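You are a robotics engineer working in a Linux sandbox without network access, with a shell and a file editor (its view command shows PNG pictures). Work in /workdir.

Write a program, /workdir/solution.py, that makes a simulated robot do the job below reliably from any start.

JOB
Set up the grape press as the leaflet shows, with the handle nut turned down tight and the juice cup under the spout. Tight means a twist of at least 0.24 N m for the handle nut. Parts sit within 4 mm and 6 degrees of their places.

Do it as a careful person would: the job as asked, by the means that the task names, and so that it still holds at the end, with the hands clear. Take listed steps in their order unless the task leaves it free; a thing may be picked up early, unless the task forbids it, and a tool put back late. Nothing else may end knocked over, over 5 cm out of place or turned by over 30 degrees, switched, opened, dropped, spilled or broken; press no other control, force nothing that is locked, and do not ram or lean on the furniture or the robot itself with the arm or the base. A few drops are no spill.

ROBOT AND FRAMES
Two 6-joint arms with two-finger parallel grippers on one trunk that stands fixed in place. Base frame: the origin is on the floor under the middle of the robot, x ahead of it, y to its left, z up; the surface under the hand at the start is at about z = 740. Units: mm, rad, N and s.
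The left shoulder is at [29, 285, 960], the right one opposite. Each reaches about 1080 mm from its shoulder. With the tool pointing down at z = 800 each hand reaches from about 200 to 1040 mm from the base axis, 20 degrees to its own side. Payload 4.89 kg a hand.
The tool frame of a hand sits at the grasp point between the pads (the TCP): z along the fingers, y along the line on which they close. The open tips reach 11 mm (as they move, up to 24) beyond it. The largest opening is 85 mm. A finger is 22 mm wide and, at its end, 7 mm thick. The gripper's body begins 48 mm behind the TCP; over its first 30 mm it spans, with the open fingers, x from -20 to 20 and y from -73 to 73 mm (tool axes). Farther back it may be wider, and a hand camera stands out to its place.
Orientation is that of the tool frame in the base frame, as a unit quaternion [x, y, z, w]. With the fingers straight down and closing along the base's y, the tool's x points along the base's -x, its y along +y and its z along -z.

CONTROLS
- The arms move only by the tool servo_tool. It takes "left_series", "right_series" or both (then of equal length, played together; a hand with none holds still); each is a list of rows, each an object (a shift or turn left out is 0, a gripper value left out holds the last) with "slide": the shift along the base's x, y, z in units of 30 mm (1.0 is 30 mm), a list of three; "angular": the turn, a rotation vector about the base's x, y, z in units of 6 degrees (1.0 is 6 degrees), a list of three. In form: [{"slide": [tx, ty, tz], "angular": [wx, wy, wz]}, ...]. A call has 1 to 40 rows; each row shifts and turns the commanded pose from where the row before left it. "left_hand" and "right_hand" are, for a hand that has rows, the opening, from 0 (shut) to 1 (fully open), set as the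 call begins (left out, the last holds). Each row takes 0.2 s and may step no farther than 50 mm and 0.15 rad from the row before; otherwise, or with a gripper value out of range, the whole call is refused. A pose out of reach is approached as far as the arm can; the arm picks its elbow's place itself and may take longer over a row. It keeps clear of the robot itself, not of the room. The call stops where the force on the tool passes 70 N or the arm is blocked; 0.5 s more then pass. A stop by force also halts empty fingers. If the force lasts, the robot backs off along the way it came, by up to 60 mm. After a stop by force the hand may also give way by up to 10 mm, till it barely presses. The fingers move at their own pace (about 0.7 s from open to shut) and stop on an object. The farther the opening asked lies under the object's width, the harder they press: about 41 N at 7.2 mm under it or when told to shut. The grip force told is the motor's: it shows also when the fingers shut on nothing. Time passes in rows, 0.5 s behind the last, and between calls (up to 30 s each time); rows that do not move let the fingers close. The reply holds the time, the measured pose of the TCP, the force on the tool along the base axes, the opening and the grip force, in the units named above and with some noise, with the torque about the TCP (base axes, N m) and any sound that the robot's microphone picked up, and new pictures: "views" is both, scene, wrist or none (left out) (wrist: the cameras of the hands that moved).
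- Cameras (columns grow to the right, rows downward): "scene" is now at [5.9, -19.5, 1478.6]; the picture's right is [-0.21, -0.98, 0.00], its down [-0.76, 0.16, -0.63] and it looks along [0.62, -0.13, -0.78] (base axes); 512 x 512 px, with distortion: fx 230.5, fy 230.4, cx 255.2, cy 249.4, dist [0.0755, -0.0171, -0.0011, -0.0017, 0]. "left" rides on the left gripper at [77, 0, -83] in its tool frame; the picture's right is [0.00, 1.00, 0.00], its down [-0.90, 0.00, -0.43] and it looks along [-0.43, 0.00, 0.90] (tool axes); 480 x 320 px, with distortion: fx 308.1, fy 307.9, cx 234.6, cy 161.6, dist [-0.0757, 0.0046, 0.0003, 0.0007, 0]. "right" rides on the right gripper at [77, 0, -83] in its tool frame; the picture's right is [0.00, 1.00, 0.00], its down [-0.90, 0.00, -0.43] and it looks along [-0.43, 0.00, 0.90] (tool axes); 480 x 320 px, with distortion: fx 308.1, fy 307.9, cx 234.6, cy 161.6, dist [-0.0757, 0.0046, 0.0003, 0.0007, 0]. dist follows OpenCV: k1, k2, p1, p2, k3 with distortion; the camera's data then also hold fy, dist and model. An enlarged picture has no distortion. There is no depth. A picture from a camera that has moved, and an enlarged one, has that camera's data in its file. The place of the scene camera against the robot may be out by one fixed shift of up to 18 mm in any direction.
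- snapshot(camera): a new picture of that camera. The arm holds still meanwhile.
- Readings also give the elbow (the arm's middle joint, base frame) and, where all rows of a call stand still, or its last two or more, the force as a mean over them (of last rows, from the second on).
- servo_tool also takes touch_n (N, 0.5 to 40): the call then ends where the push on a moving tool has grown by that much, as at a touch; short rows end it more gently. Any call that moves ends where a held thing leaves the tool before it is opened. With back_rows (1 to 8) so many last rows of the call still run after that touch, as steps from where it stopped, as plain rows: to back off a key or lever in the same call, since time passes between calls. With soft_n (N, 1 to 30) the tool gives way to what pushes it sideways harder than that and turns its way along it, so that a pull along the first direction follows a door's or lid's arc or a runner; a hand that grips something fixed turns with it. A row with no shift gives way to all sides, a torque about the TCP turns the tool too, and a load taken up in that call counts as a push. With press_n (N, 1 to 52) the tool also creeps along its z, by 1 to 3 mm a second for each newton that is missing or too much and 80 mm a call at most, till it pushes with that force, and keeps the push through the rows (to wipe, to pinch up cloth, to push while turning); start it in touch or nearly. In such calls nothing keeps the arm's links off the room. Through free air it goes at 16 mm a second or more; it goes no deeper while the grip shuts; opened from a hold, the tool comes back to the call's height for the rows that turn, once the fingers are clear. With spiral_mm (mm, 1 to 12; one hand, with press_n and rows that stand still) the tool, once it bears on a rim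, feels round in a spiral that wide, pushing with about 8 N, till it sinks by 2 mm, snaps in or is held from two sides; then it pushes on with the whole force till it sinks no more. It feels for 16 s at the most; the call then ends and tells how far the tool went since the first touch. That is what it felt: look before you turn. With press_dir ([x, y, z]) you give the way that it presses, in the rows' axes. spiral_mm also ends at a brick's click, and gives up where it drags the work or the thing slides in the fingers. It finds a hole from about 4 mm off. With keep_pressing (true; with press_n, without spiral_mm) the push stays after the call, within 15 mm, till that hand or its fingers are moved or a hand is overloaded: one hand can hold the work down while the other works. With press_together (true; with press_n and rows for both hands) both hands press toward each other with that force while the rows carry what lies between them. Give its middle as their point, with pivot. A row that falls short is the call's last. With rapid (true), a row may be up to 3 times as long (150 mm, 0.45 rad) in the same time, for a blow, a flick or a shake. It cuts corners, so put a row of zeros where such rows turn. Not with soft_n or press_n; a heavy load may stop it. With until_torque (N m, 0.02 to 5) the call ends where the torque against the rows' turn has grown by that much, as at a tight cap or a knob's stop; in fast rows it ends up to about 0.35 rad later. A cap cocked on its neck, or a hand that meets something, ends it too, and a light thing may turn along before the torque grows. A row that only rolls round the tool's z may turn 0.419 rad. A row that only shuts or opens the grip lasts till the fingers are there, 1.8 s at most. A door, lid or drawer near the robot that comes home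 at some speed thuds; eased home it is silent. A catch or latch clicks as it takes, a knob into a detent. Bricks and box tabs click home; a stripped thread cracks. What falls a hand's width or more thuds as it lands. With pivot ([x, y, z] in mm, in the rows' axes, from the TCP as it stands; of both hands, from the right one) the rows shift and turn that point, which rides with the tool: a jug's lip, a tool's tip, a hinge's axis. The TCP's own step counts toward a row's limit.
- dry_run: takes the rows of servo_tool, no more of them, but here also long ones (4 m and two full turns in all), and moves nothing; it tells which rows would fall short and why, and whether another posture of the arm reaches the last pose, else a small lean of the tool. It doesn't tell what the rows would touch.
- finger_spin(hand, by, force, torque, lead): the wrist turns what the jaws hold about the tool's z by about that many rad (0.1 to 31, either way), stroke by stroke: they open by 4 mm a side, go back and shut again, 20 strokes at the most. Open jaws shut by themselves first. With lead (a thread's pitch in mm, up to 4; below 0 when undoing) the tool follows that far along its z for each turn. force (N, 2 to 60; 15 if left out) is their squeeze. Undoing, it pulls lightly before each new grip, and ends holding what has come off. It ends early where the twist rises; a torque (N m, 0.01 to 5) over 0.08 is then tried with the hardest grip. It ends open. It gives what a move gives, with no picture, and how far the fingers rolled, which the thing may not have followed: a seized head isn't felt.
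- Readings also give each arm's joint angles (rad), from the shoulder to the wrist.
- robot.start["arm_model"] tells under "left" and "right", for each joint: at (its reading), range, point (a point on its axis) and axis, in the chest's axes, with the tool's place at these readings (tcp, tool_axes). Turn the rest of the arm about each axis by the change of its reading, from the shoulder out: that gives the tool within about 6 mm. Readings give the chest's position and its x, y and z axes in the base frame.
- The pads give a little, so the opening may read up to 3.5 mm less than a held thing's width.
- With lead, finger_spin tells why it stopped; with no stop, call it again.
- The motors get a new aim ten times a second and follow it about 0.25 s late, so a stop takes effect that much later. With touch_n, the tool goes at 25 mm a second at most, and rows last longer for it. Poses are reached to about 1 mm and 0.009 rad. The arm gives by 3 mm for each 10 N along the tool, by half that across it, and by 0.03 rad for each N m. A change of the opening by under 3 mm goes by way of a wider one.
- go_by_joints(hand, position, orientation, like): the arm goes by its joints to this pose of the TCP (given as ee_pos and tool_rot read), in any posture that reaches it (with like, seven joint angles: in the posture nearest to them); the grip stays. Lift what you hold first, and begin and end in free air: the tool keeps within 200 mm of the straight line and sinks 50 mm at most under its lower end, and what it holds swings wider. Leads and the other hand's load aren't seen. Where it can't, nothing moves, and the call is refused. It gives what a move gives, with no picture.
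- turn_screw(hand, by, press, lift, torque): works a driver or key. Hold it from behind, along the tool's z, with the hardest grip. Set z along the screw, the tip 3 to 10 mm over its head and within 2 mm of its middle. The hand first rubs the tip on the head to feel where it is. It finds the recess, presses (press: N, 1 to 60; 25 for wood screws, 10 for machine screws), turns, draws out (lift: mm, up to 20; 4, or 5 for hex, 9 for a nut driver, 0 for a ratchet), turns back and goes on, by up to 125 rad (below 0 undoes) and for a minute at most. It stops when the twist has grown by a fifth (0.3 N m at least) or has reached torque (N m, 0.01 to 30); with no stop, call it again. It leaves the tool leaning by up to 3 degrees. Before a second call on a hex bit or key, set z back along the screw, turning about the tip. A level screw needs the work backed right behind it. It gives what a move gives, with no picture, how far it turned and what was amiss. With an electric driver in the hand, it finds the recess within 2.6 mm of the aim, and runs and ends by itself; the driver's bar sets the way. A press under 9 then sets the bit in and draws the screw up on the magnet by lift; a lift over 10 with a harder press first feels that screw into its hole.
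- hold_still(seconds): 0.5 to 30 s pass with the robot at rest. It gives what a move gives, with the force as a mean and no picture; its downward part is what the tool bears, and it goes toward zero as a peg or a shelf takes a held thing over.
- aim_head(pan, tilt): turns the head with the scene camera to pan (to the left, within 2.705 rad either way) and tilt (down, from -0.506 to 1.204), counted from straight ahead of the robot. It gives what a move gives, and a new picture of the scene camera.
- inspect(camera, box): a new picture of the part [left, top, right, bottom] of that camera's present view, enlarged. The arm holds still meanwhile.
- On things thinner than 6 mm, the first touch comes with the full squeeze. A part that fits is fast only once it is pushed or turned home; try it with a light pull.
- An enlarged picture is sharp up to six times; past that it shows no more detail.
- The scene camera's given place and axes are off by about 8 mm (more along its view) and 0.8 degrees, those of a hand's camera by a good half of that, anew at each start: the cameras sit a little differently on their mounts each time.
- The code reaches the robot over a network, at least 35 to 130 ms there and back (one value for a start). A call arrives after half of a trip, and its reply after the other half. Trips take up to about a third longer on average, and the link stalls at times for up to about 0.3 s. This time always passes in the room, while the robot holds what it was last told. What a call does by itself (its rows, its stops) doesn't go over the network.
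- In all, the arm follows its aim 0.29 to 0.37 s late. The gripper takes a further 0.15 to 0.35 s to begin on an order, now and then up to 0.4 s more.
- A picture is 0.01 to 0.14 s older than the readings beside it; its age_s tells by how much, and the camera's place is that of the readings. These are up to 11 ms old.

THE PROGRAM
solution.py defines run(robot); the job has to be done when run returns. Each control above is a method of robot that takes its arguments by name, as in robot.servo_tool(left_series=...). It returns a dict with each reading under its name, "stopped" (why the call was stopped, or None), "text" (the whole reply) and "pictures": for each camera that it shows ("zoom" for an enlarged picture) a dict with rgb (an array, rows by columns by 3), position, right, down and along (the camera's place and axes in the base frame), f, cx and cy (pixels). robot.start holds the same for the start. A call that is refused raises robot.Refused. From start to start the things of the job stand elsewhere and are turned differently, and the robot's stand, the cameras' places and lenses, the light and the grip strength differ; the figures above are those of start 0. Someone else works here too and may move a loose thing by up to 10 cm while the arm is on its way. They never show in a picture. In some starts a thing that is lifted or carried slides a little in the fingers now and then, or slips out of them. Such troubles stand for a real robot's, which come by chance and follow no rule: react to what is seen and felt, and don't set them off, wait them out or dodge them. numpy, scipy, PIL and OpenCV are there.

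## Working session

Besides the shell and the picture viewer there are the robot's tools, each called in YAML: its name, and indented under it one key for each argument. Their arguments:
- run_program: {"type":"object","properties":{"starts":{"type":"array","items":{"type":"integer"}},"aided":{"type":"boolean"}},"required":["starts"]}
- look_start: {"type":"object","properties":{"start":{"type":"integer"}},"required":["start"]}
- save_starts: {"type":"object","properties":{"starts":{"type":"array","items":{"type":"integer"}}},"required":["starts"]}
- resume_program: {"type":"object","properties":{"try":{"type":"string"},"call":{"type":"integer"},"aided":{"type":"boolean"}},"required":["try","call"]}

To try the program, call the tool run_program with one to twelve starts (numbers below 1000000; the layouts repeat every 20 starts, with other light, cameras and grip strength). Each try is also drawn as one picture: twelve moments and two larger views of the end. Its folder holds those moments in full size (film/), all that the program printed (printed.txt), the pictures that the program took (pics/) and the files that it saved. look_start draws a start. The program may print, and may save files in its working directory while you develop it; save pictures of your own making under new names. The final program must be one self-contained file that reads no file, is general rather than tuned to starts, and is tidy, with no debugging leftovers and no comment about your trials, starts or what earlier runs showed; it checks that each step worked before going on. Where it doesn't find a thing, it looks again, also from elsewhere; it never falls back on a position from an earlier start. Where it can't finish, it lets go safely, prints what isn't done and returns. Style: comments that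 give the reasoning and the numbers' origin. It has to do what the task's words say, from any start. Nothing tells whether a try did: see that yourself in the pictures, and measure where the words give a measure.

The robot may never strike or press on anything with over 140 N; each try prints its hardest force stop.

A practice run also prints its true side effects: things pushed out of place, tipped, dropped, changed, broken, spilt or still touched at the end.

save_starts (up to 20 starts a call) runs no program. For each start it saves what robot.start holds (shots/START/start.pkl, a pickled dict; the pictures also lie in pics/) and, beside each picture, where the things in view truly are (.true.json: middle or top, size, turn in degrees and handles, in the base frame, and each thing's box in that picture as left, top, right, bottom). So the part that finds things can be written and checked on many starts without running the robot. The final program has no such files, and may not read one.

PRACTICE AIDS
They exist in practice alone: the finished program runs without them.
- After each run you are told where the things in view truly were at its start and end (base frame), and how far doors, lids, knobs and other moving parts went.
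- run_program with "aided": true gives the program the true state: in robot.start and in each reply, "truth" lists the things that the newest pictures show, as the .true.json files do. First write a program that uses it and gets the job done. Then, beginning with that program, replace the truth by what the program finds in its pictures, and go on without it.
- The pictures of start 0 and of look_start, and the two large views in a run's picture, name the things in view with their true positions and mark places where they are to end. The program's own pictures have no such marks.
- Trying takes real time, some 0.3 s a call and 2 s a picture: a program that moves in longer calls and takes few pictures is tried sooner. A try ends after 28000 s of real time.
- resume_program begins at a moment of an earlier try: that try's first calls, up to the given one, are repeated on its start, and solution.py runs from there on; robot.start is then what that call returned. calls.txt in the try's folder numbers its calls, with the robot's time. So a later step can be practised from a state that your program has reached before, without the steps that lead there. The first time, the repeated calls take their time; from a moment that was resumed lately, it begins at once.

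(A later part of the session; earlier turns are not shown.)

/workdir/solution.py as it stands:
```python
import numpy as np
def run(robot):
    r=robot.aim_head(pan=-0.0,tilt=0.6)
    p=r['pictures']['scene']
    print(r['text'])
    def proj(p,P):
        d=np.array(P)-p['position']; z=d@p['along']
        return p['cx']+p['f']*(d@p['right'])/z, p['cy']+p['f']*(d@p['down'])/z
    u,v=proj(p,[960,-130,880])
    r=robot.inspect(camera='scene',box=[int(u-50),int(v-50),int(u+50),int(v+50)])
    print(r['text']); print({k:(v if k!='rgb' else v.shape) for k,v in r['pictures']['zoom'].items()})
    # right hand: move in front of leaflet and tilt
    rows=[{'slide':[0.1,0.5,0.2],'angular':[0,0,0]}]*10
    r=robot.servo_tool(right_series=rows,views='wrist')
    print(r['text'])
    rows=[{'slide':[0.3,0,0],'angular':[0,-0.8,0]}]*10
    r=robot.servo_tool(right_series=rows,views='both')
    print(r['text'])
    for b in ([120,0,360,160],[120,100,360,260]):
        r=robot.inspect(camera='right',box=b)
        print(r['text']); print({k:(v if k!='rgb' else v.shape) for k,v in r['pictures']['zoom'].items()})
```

run_program:
  starts: [0]
  aided: true

```text
start 0: the program ran to its end; ended at 7 s after 6 calls; force stops 0; side effects: none; picture: runs/002_start0/film.png
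truly, at the start (base frame, mm): strainer disc middle [539.0, 150.0, 752.0], turned 64.0 degrees; pressing plate middle [605.0, -351.0, 771.0], turned 125.0 degrees; oak spacer middle [515.0, 2.0, 755.0], turned -73.0 degrees; oak spacer middle [544.0, -83.0, 755.0], turned 8.0 degrees; thrust washer middle [571.0, -145.0, 744.0], turned 97.0 degrees; oak stave middle [670.0, 207.0, 801.0], turned 174.0 degrees; oak stave middle [710.0, 203.0, 801.0], turned 174.0 degrees; oak stave middle [750.0, 198.0, 801.0], turned 174.0 degrees; oak stave middle [790.0, 194.0, 801.0], turned 174.0 degrees; oak stave middle [830.0, 190.0, 801.0], turned 174.0 degrees; oak stave middle [665.0, 155.0, 801.0], turned 174.0 degrees; oak stave middle [705.0, 151.0, 801.0], turned 174.0 degrees; oak stave middle [744.0, 147.0, 801.0], turned 174.0 degrees; oak stave middle [784.0, 143.0, 801.0], turned 174.0 degrees; oak stave middle [824.0, 138.0, 801.0], turned 174.0 degrees; basket hoop middle [758.0, -279.0, 751.0], turned 90.0 degrees
truly, at the end (base frame, mm): strainer disc middle [539.0, 150.0, 752.0], turned 64.0 degrees; pressing plate middle [605.0, -351.0, 771.0], turned 125.0 degrees; oak spacer middle [515.0, 2.0, 755.0], turned -73.0 degrees; oak spacer middle [544.0, -83.0, 755.0], turned 8.0 degrees; thrust washer middle [571.0, -145.0, 744.0], turned 97.0 degrees; oak stave middle [670.0, 207.0, 801.0], turned 174.0 degrees; oak stave middle [710.0, 203.0, 801.0], turned 174.0 degrees; oak stave middle [750.0, 198.0, 801.0], turned 174.0 degrees; oak stave middle [790.0, 194.0, 801.0], turned 174.0 degrees; oak stave middle [830.0, 190.0, 801.0], turned 174.0 degrees; oak stave middle [665.0, 155.0, 801.0], turned 174.0 degrees; oak stave middle [705.0, 151.0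, 801.0], turned 174.0 degrees; oak stave middle [744.0, 147.0, 801.0], turned 174.0 degrees; oak stave middle [784.0, 143.0, 801.0], turned 174.0 degrees; oak stave middle [824.0, 138.0, 801.0], turned 174.0 degrees; basket hoop middle [758.0, -279.0, 751.0], turned 90.0 degrees
 cy of its own
{'position': array([ 2.5800e+01, -1.0000e-01,  1.5084e+03]), 'right': array([-7.e-04, -1.e+00,  0.e+00]), 'down': array([-5.671e-01,  4.000e-04, -8.236e-01]), 'along': array([ 8.236e-01, -6.000e-04, -5.671e-01]), 'f': 1184.7, 'cx': 124.4, 'cy': 272.9, 'age_s': 0.02, 'rgb': (512, 512, 3)}
clock: 4.0
left_ee_pos: [532.8, 175.3, 1032.3]
left_tool_rot: [0.0, 1.0, 0.0, 0.0]
left_ft_force: [0.0, 0.0, -0.2]
left_ft_torque: [-0.03, -0.03, -0.02]
left_width: 85.1
left_grasp_force: 0.1
left_joint angles: [0.223, 0.091, 0.0, 1.763, 1.854, 1.571, 0.223]
left_elbow: [95.6, 404.2, 1381.9]
right_ee_pos: [580.5, -123.5, 1113.4]
right_tool_rot: [0.0, 1.0, -0.001, 0.0]
right_ft_force: [-0.2, 0.2, -0.4]
right_ft_torque: [0.0, -0.03, -0.02]
right_width: 85.1
right_grasp_force: 0.1
right_joint angles: [0.293, 0.22, 0.0, 1.4, 1.62, 1.573, 0.293]
right_elbow: [146.3, -386.3, 1376.5]
right joints allow a turn about the tool's z of: [2.618, -3.316]
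chest position: [-0.1, -0.1, 960.1]
chest axes: [[1.0, 0.0, 0.0001], [0.0, 1.0, 0.0001], [-0.0001, -0.0001, 1.0]]
head pan, tilt: [0.0, 0.602]
clock: 6.7
left_ee_pos: [532.8, 175.4, 1032.3]
left_tool_rot: [0.0, 1.0, 0.0, 0.0]
left_ft_force: [0.1, 0.7, -0.6]
left_ft_torque: [-0.01, -0.02, 0.0]
left_width: 85.1
left_grasp_force: 0.0
left_joint angles: [0.223, 0.091, 0.0, 1.763, 1.854, 1.571, 0.223]
left_elbow: [95.6, 404.2, 1381.9]
right_ee_pos: [668.3, -122.3, 1113.9]
right_tool_rot: [0.0, 0.914, 0.001, 0.405]
right_ft_force: [0.2, 0.8, -0.1]
right_ft_torque: [-0.02, 0.01, 0.01]
right_width: 85.1
right_grasp_force: 0.1
right_joint angles: [0.346, 0.197, 0.0, 1.829, 2.831, 1.824, 0.237]
right_elbow: [134.5, -383.0, 1379.9]
right joints allow a turn about the tool's z of: [2.793, -3.142]
chest position: [-0.1, -0.1, 960.1]
chest axes: [[1.0, 0.0, 0.0], [0.0, 1.0, 0.0], [0.0, 0.0, 1.0]]
head pan, tilt: [0.0, 0.602]
1.93 times; it has an f, cx and cy of its own
{'position': array([ 556.1, -122.2, 1113.4]), 'right': array([-2.e-03,  1.e+00,  9.e-04]), 'down': array([ 2.881e-01, -3.000e-04,  9.576e-01]), 'along': array([ 0.9576,  0.0022, -0.2881]), 'f': 594.3, 'cx': 229.2, 'cy': 323.0, 'age_s': 0.038, 'rgb': (320, 480, 3)}
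1.96 times; it has an f, cx and cy of its own
{'position': array([ 556.1, -122.2, 1113.3]), 'right': array([-2.e-03,  1.e+00,  8.e-04]), 'down': array([ 2.881e-01, -2.000e-04,  9.576e-01]), 'along': array([ 0.9576,  0.0022, -0.2881]), 'f': 604.1, 'cx': 229.1, 'cy': 122.9, 'age_s': 0.045, 'rgb': (320, 480, 3)}
```

```bash
cd /workdir; ls -R runs | head -60; cat runs/002_start0/calls.txt; ls pics
```

```text
runs:
002_start0

runs/002_start0:
calls.txt
film
film.png
pics
printed.txt
solution.py

runs/002_start0/film:
00_0s.png
01_0s.png
02_1s.png
03_1s.png
04_1s.png
05_1s.png
06_7s.png
07_7s.png
08_7s.png
09_7s.png
10_7s.png
11_7s.png

runs/002_start0/pics:
000_left.json
000_left.png
000_right.json
000_right.png
000_scene.json
000_scene.png
001_scene.json
001_scene.png
002_zoom.json
002_zoom.png
003_right.json
003_right.png
004_right.json
004_right.png
004_scene.json
004_scene.png
005_zoom.json
005_zoom.png
006_zoom.json
006_zoom.png
1 1.2 s aim_head
2 1.3 s inspect
3 4.0 s servo_tool
4 6.7 s servo_tool
5 6.7 s inspect
6 6.8 s inspect
```

View /workdir/runs/002_start0/pics/002_zoom.png

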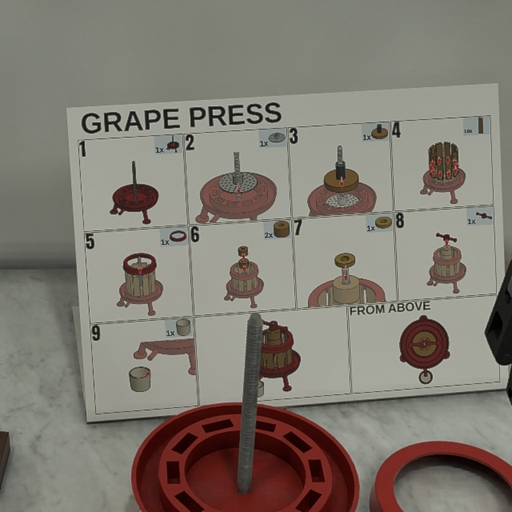

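View /workdir/runs/002_start0/pics/004_right.png

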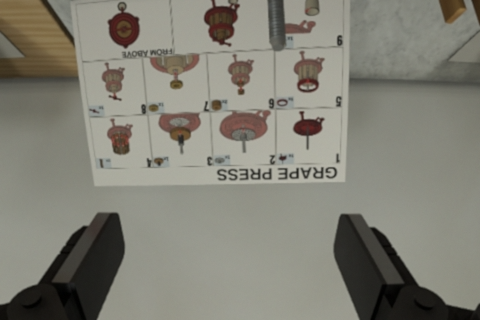

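View /workdir/runs/002_start0/film.png

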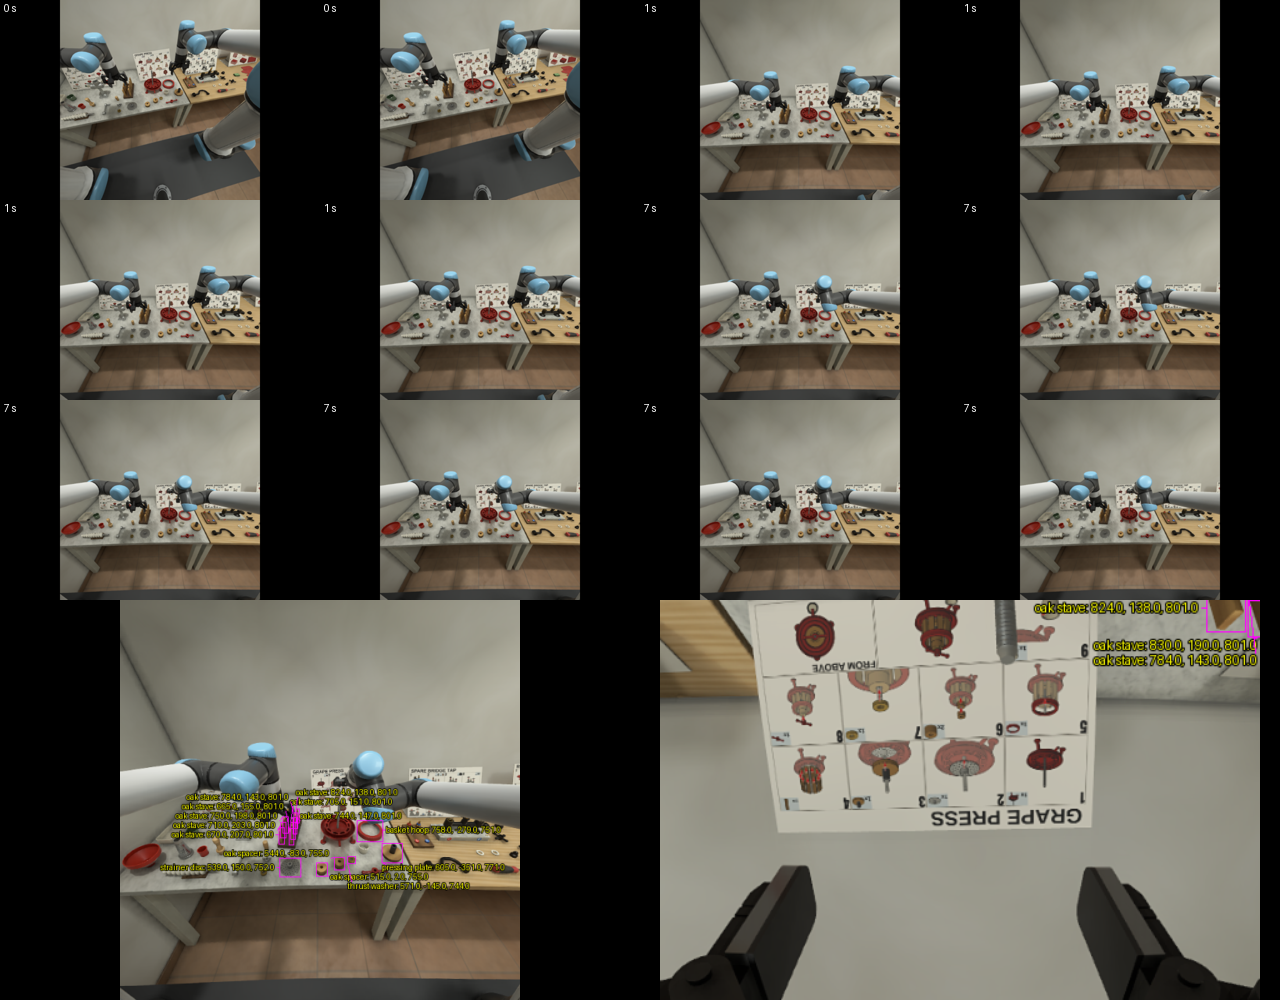

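```bash
cd /workdir; mkdir -p dev; cat > dev/base0.py <<'E'
import numpy as np, cv2, pickle
from scipy.spatial.transform import Rotation as Rot
DOWN = np.array([[-1.,0,0],[0,1,0],[0,0,-1]])
def Rz(a): return Rot.from_rotvec([0,0,np.radians(a)]).as_matrix()
def Ry(a): return Rot.from_rotvec([0,np.radians(a),0]).as_matrix()
def Rx(a): return Rot.from_rotvec([np.radians(a),0,0]).as_matrix()
class B:
    def __init__(s,robot):
        s.r=robot; s.last=robot.start
    def pose(s,h):
        return np.array(s.last[h+'_ee_pos'],float), Rot.from_quat(s.last[h+'_tool_rot']).as_matrix()
    def go(s,h,p=None,R=None,step=30,grip=None,n=None,**kw):
        p0,R0=s.pose(h)
        p=p0 if p is None else np.array(p,float); R=R0 if R is None else R
        w=Rot.from_matrix(R@R0.T).as_rotvec(); d=p-p0
        if n is None: n=int(max(1,np.ceil(np.linalg.norm(d)/step),np.ceil(np.linalg.norm(w)/0.14)))
        rows=[{'slide':(d/n/30).tolist(),'angular':(w/n/np.radians(6)).tolist()}]*n
        if grip is not None: kw[h+'_hand']=grip
        s.last=s.r.servo_tool(**{h+'_series':rows},**kw)
        if s.last['stopped']: print('STOP',s.last['stopped'])
        return s.last
    def zoom(s,h,P,rad):
        p,R=s.pose(h); c=p+R@[77,0,-83]
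        C=np.array([[0,1,0],[-.903,0,-.43],[-.43,0,.903]])@R.T
        d=C@(np.array(P)-c); u=234.6+308*d[0]/d[2]; v=161.6+308*d[1]/d[2]
        k=max(27,308*rad/d[2])
        box=[int(max(0,u-1.5*k)),int(max(0,v-k)),int(min(480,u+1.5*k)),int(min(320,v+k))]
        return s.r.inspect(camera=h,box=box)
    def cam_at(s,h,P,dist,az,el,**kw):
        "camera looks at P from distance dist; az heading, el = angle of view from vertical"
        R=Rz(az)@Ry(-(el-25.45))@DOWN
        along=R@[-.43,0,.903]
        c=np.array(P)-dist*along
        return s.go(h,c-R@[77,0,-83],R,**kw)
E
cat dev/base0.py - > solution.py <<'E'
def run(robot):
    b=B(robot)
    b.go('right',[580,-123,1113])
    b.cam_at('right',[960,-130,860],330,0,55,views='wrist')
    for j in range(3):
        for i in range(3):
            robot.inspect(camera='right',box=[60+i*110,50+j*75,60+i*110+140,50+j*75+93])
    b.go('right',[580,-123,1113],DOWN)
    # top views of parts
    for P,rad in (([605,-351,770],60),([480,-220,750],70),([640,-215,760],40),([571,-145,744],30),([544,-83,760],40),([758,-279,755],90)):
        b.cam_at('right',P,260,0,10)
        b.zoom('right',P,rad)
        if P[0]<700:
            b.cam_at('right',P,260,0,55)
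            b.zoom('right',P,rad)
    b.go('right',[600,-279,1100],DOWN)
    b.cam_at('right',[740,-80,800],400,0,5,views='wrist')
    b.zoom('right',[740,-80,800],110)
    b.cam_at('right',[740,-80,800],400,0,40,views='wrist')
    b.zoom('right',[740,-80,800],110)
    b.cam_at('right',[740,-80,850],400,20,70,views='wrist')
    b.zoom('right',[740,-80,800],70)
    b.zoom('right',[740,-80,920],70)
E
```

```text
(no output)
```

run_program:
  starts: [0]

```text
start 0: the program ran to its end; ended at 41 s after 42 calls; force stops 0; side effects: none; picture: runs/003_start0/film.png
truly, at the start (base frame, mm): strainer disc middle [539.0, 150.0, 752.0], turned 64.0 degrees; pressing plate middle [605.0, -351.0, 771.0], turned 125.0 degrees; oak spacer middle [515.0, 2.0, 755.0], turned -73.0 degrees; oak spacer middle [544.0, -83.0, 755.0], turned 8.0 degrees; thrust washer middle [571.0, -145.0, 744.0], turned 97.0 degrees; oak stave middle [670.0, 207.0, 801.0], turned 174.0 degrees; oak stave middle [710.0, 203.0, 801.0], turned 174.0 degrees; oak stave middle [750.0, 198.0, 801.0], turned 174.0 degrees; oak stave middle [790.0, 194.0, 801.0], turned 174.0 degrees; oak stave middle [830.0, 190.0, 801.0], turned 174.0 degrees; oak stave middle [665.0, 155.0, 801.0], turned 174.0 degrees; oak stave middle [705.0, 151.0, 801.0], turned 174.0 degrees; oak stave middle [744.0, 147.0, 801.0], turned 174.0 degrees; oak stave middle [784.0, 143.0, 801.0], turned 174.0 degrees; oak stave middle [824.0, 138.0, 801.0], turned 174.0 degrees; basket hoop middle [758.0, -279.0, 751.0], turned 90.0 degrees
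truly, at the end (base frame, mm): strainer disc middle [539.0, 150.0, 752.0], turned 64.0 degrees; pressing plate middle [605.0, -351.0, 771.0], turned 125.0 degrees; oak spacer middle [515.0, 2.0, 755.0], turned -73.0 degrees; oak spacer middle [544.0, -83.0, 755.0], turned 8.0 degrees; thrust washer middle [571.0, -145.0, 744.0], turned 97.0 degrees; oak stave middle [670.0, 207.0, 801.0], turned 174.0 degrees; oak stave middle [710.0, 203.0, 801.0], turned 174.0 degrees; oak stave middle [750.0, 198.0, 801.0], turned 174.0 degrees; oak stave middle [790.0, 194.0, 801.0], turned 174.0 degrees; oak stave middle [830.0, 190.0, 801.0], turned 174.0 degrees; oak stave middle [665.0, 155.0, 801.0], turned 174.0 degrees; oak stave middle [705.0, 151.0, 801.0], turned 174.0 degrees; oak stave middle [744.0, 147.0, 801.0], turned 174.0 degrees; oak stave middle [784.0, 143.0, 801.0], turned 174.0 degrees; oak stave middle [824.0, 138.0, 801.0], turned 174.0 degrees; basket hoop middle [758.0, -279.0, 751.0], turned 90.0 degrees
```

```bash
cd /workdir; cat > dev/mont.py <<'E'
import sys,cv2,numpy as np,os
def mont(files,out,cols=3,rot=True,scale=1):
    ims=[]
    for f in files:
        a=cv2.imread(f)
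        if rot and a.shape[0]!=512: a=a[::-1,::-1]
        c=np.zeros((int(320*scale),int(480*scale),3),np.uint8); s=min(c.shape[0]/a.shape[0],c.shape[1]/a.shape[1])
        a=cv2.resize(a,None,fx=s,fy=s,interpolation=cv2.INTER_CUBIC if s>1 else cv2.INTER_AREA)[:c.shape[0],:c.shape[1]]; c[:a.shape[0],:a.shape[1]]=a
        cv2.putText(c,os.path.basename(f)[:-4],(3,14),0,0.45,(255,0,0),1); ims.append(c)
    while len(ims)%cols: ims.append(np.zeros_like(ims[0]))
    cv2.imwrite(out,np.vstack([np.hstack(ims[i:i+cols]) for i in range(0,len(ims),cols)]))
if __name__=='__main__':
    mont(sys.argv[3:],'tmp/m.png',int(sys.argv[1]),scale=float(sys.argv[2]))
E
ls runs/003_start0/pics/*.png | xargs -n1 basename | tr '\n' ' '; cd runs/003_start0/pics; python3 -c "
import sys; sys.path.insert(0,'/workdir/dev'); from mont import mont; import glob
z=sorted(glob.glob('*zoom.png'))
mont(z[:9][::-1],'/workdir/tmp/a.png'); mont(z[9:],'/workdir/tmp/b.png')"
```

```text
000_left.png 000_right.png 000_scene.png 002_right.png 003_zoom.png 004_zoom.png 005_zoom.png 006_zoom.png 007_zoom.png 008_zoom.png 009_zoom.png 010_zoom.png 011_zoom.png 015_zoom.png 017_zoom.png 020_zoom.png 022_zoom.png 024_zoom.png 027_zoom.png 029_zoom.png 031_zoom.png 034_zoom.png 036_zoom.png 039_zoom.png 041_right.png 043_zoom.png 044_right.png 045_zoom.png 046_right.png 047_zoom.png 048_zoom.png 
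```

View /workdir/tmp/a.png

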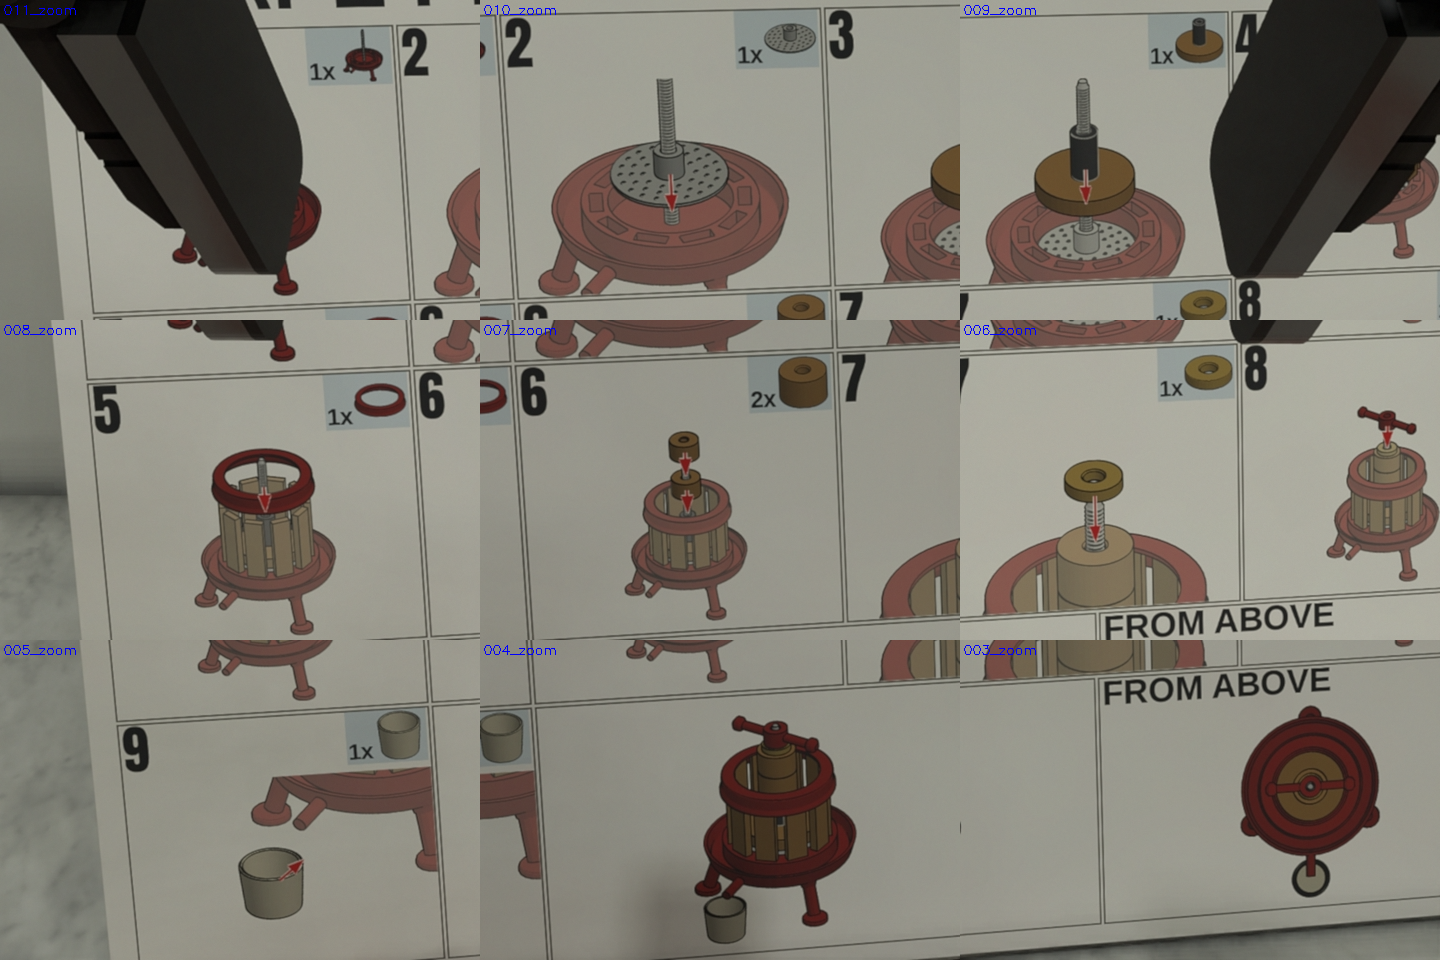

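View /workdir/tmp/b.png

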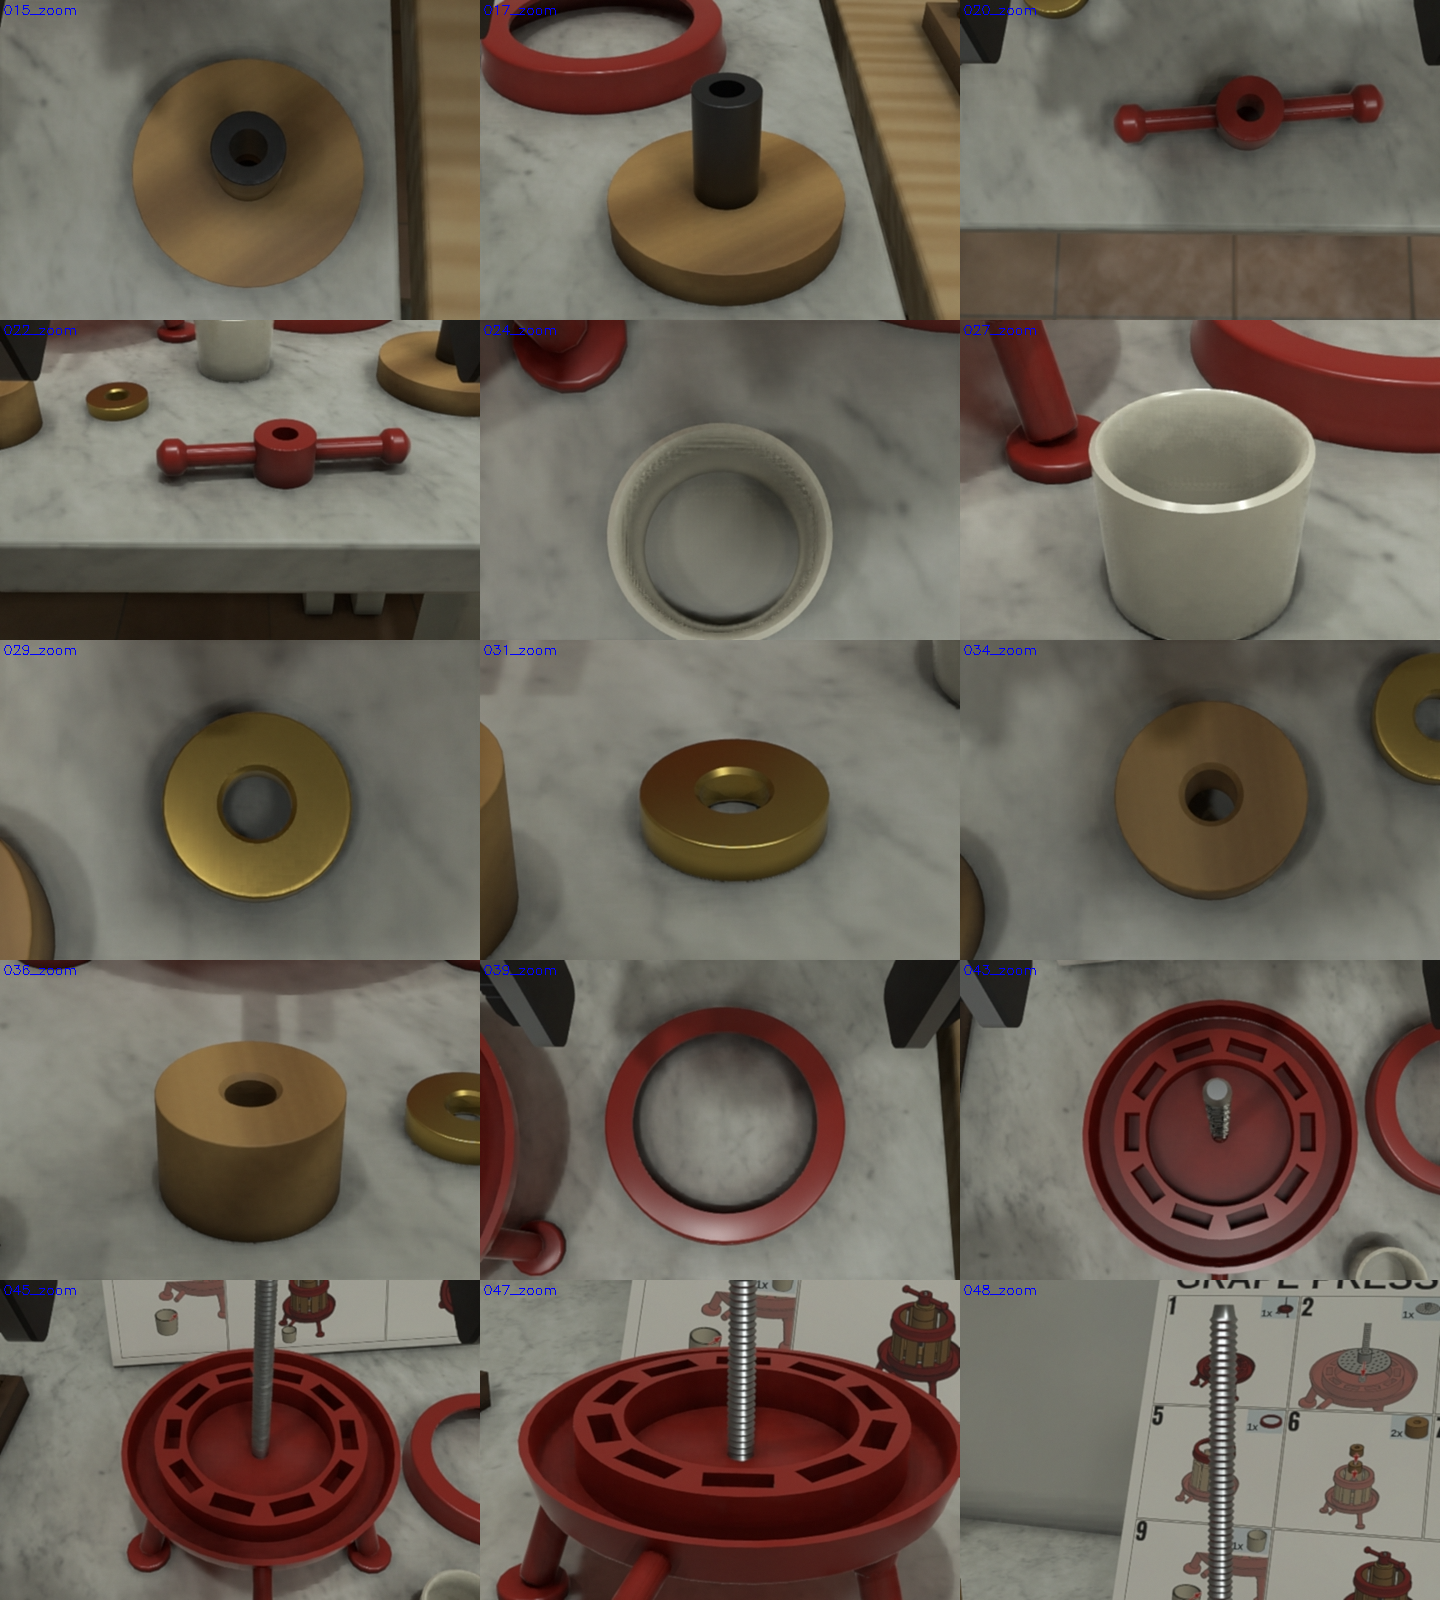

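```bash
cd /workdir; cat > dev/kin.py <<'E'
import numpy as np
from scipy.spatial.transform import Rotation as Rot
class Arm:
    def __init__(s,m,chest):
        k=[0,1,3,4,5,6]
        s.at=np.array(m['at'])[k]; s.rng=np.array(m['range'])[k]
        s.pt=np.array(m['point'])[k]+chest; s.ax=np.array(m['axis'])[k]; s.ax/=np.linalg.norm(s.ax,axis=1)[:,None]
        s.tcp=np.array(m['tcp'])+chest; s.R=np.array(m['tool_axes']).T
    def fk(s,q):
        R=np.eye(3); t=np.zeros(3); P=[];A=[]
        for i in range(6):
            P.append(R@s.pt[i]+t); A.append(R@s.ax[i])
            r=Rot.from_rotvec(s.ax[i]*(q[i]-s.at[i])).as_matrix()
            t=t+R@(s.pt[i]-r@s.pt[i]); R=R@r
        return R@s.tcp+t,R@s.R,np.array(P),np.array(A)
E
cat dev/base0.py - > solution.py <<'E'
def run(robot):
    b=B(robot); log=[]
    def rec(r,z=None):
        log.append(dict(r={k:v for k,v in r.items() if k!='pictures'},z=z['pictures'] if z else r['pictures']))
    P=[740,-80,820]
    b.go('left',[450,400,1100])
    b.go('right',[580,-123,1150])
    for az,el,d in ((0,25,330),(60,25,330),(120,25,330),(170,25,330),(90,50,330),(30,60,330),(-30,50,330),(-60,25,330),(0,10,330),(0,25,450)):
        b.cam_at('right',P,d,az,el)
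        r=robot.hold_still(seconds=0.5); b.last=r
        rec(r,b.zoom('right',P,90))
    b.cam_at('right',[740,-80,930],300,45,75)
    r=robot.hold_still(seconds=0.5); b.last=r
    rec(r,b.zoom('right',[740,-80,960],60))
    # look at the left gripper
    b.go('right',[500,-250,1100],DOWN)
    b.go('left',[600,200,1050],grip=0.12)
    b.cam_at('right',[600,200,1130],400,90,88,views='wrist'); rec(b.last)
    b.go('left',None,Rz(-90)@DOWN)
    rec(b.last,robot.snapshot(camera='right'))
    rec(b.last,robot.snapshot(camera='left'))
    b.go('left',grip=1.0,n=5)
    rec(b.last,robot.snapshot(camera='right'))
    b.go('left',grip=0.55,n=5)
    rec(b.last,robot.snapshot(camera='right'))
    print(b.last['text'])
    pickle.dump(log,open('log.pkl','wb'))
E
```

```text
(no output)
```

run_program:
  starts: [0]

```text
start 0: the program ran to its end; ended at 58 s after 45 calls; force stops 0; side effects: none; picture: runs/004_start0/film.png
truly, at the start (base frame, mm): strainer disc middle [539.0, 150.0, 752.0], turned 64.0 degrees; pressing plate middle [605.0, -351.0, 771.0], turned 125.0 degrees; oak spacer middle [515.0, 2.0, 755.0], turned -73.0 degrees; oak spacer middle [544.0, -83.0, 755.0], turned 8.0 degrees; thrust washer middle [571.0, -145.0, 744.0], turned 97.0 degrees; oak stave middle [670.0, 207.0, 801.0], turned 174.0 degrees; oak stave middle [710.0, 203.0, 801.0], turned 174.0 degrees; oak stave middle [750.0, 198.0, 801.0], turned 174.0 degrees; oak stave middle [790.0, 194.0, 801.0], turned 174.0 degrees; oak stave middle [830.0, 190.0, 801.0], turned 174.0 degrees; oak stave middle [665.0, 155.0, 801.0], turned 174.0 degrees; oak stave middle [705.0, 151.0, 801.0], turned 174.0 degrees; oak stave middle [744.0, 147.0, 801.0], turned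 174.0 degrees; oak stave middle [784.0, 143.0, 801.0], turned 174.0 degrees; oak stave middle [824.0, 138.0, 801.0], turned 174.0 degrees; basket hoop middle [758.0, -279.0, 751.0], turned 90.0 degrees
truly, at the end (base frame, mm): strainer disc middle [539.0, 150.0, 752.0], turned 64.0 degrees; pressing plate middle [605.0, -351.0, 771.0], turned 125.0 degrees; oak spacer middle [515.0, 2.0, 755.0], turned -73.0 degrees; oak spacer middle [544.0, -83.0, 755.0], turned 8.0 degrees; thrust washer middle [571.0, -145.0, 744.0], turned 97.0 degrees; oak stave middle [670.0, 207.0, 801.0], turned 174.0 degrees; oak stave middle [710.0, 203.0, 801.0], turned 174.0 degrees; oak stave middle [750.0, 198.0, 801.0], turned 174.0 degrees; oak stave middle [790.0, 194.0, 801.0], turned 174.0 degrees; oak stave middle [830.0, 190.0, 801.0], turned 174.0 degrees; oak stave middle [665.0, 155.0, 801.0], turned 174.0 degrees; oak stave middle [705.0, 151.0, 801.0], turned 174.0 degrees; oak stave middle [744.0, 147.0, 801.0], turned 174.0 degrees; oak stave middle [784.0, 143.0, 801.0], turned 174.0 degrees; oak stave middle [824.0, 138.0, 801.0], turned 174.0 degrees; basket hoop middle [758.0, -279.0, 751.0], turned 90.0 degrees
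clock: 57.9
left_ee_pos: [597.1, 199.7, 1049.1]
left_tool_rot: [0.708, 0.707, 0.001, 0.001]
left_ft_force: [-0.2, -0.2, -0.5]
left_mean force: [0.13, 0.07, 0.12]
left_ft_torque: [0.01, -0.02, -0.01]
left_width: 47.2
left_grasp_force: 0.0
left_joint angles: [0.157, 0.194, 0.0, 1.599, 1.794, 1.571, -1.415]
left_elbow: [141.6, 399.3, 1376.0]
right_ee_pos: [601.9, -89.6, 1174.7]
right_tool_rot: [-0.603, 0.605, 0.365, 0.37]
right_ft_force: [-1.0, 0.0, 0.3]
right_mean force: [0.11, 0.06, -0.15]
right_ft_torque: [0.01, 0.01, 0.0]
right_width: 85.1
right_grasp_force: 0.0
right_joint angles: [-0.035, 0.129, 0.0, 1.674, 1.751, 0.48, -1.634]
right_elbow: [116.1, -413.5, 1380.2]
left joints allow a turn about the tool's z of: [1.571, -4.363]
chest position: [-0.1, -0.1, 960.1]
chest axes: [[1.0, 0.0, 0.0], [0.0, 1.0, 0.0], [0.0, 0.0, 1.0]]
head pan, tilt: [-0.209, 0.89]
```

```bash
cd /workdir; ls runs/004_start0; cd runs/004_start0/pics; python3 -c "
import sys; sys.path.insert(0,'/workdir/dev'); from mont import mont; import glob
z=sorted(glob.glob('*zoom.png'))
mont(z,'/workdir/tmp/a.png',4,scale=0.75); z=[f for f in sorted(glob.glob('*t.png')) if f[:3]!='000']; mont(z,'/workdir/tmp/b.png',3)"
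cd /workdir; python3 -c "
import sys; sys.path.insert(0,'dev'); from kin import *; import pickle
np.set_printoptions(precision=2,suppress=True,linewidth=200)
L=pickle.load(open('runs/004_start0/log.pkl','rb')); st=pickle.load(open('shots/0/start.pkl','rb'))
A=Arm(st['arm_model']['right'],np.array([0,0,960]))
for e in L[:12]:
    r=e['r']; p=np.array(r['right_ee_pos']); R=Rot.from_quat(r['right_tool_rot']).as_matrix()
    z=list(e['z'].values())[0]; C=np.array([z['right'],z['down'],z['along']]).T
    q=np.delete(r['right_joint angles'],2); pf,Rf,_,_=A.fk(q)
    print(p,R.T@(z['position']-p),np.degrees(Rot.from_matrix(R.T@C).as_rotvec()),pf-p,np.degrees(Rot.from_matrix(Rf@R.T).as_rotvec()),z['f'])
print(L[0]['r'].keys())
"
```

```text
calls.txt
film
film.png
log.pkl
pics
printed.txt
solution.py
[ 677.8  -82.1 1034.4] [ 75.91   0.71 -84.24] [-19.83 -19.92  88.34] [-0.08  0.29  0.58] [-0.06  0.06  0.01] 571.5
[ 706.3 -132.9 1035.9] [ 76.18  -0.57 -84.28] [-19.97 -19.83  88.34] [-0.17 -0.42 -0.54] [-0.12  0.1   0.02] 575.7
[ 772.7 -135.3 1035.1] [ 77.28  -0.85 -83.66] [-20.07 -19.99  88.32] [ 0.13  0.23 -0.37] [0.05 0.06 0.03] 575.0
[ 800.8  -91.3 1037.1] [ 77.81  -0.58 -83.83] [-20.   -19.98  88.3 ] [ 0.32 -0.15 -0.12] [-0.01 -0.07  0.04] 575.4
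[ 739.6 -229.1  985.9] [ 76.17  -0.93 -83.73] [-20.04 -19.82  88.37] [0.35 0.06 0.45] [-0.07  0.02 -0.01] 575.0
[ 589.  -166.7  961.4] [ 75.81  -0.06 -83.15] [-20.06 -19.99  88.33] [0.11 0.74 0.42] [ 0.07 -0.12  0.12] 574.8
[610.9  -7.8 989.9] [ 75.86   0.61 -83.75] [-19.92 -19.91  88.33] [-0.27  0.04 -0.55] [-0.03  0.1   0.02] 575.0
[ 707.4  -24.1 1032.2] [ 77.05   1.04 -83.66] [-19.97 -19.97  88.36] [ 0.06  0.   -0.61] [-0.04  0.   -0.11] 568.2
[ 735.4  -79.7 1046.6] [ 76.36   0.52 -84.03] [-19.99 -19.99  88.36] [ 0.14 -0.07 -0.22] [-0.03 -0.07 -0.08] 577.9
[ 625.9  -82.3 1143.6] [ 75.97   0.33 -83.79] [-19.92 -19.88  88.3 ] [-0.56  0.74 -0.08] [0.01 0.06 0.18] 791.3
[ 613.4 -202.7 1011.1] [ 75.72  -0.46 -82.72] [-20.1  -19.85  88.37] [ 0.4  -0.14 -0.03] [-0.01 -0.01  0.08] 767.0
[ 601.9  -89.3 1174.8] [ 76.06  -1.33 -82.96] [-20.04 -19.96  88.35] [-0.05  0.4   0.51] [ 0.01 -0.15  0.05] 308.1
dict_keys(['stopped', 'text', 'clock', 'left_ee_pos', 'left_tool_rot', 'left_ft_force', 'left_mean force', 'left_ft_torque', 'left_width', 'left_grasp_force', 'left_joint angles', 'left_elbow', 'right_ee_pos', 'right_tool_rot', 'right_ft_force', 'right_mean force', 'right_ft_torque', 'right_width', 'right_grasp_force', 'right_joint angles', 'right_elbow', 'chest position', 'chest axes', 'head pan, tilt'])
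```

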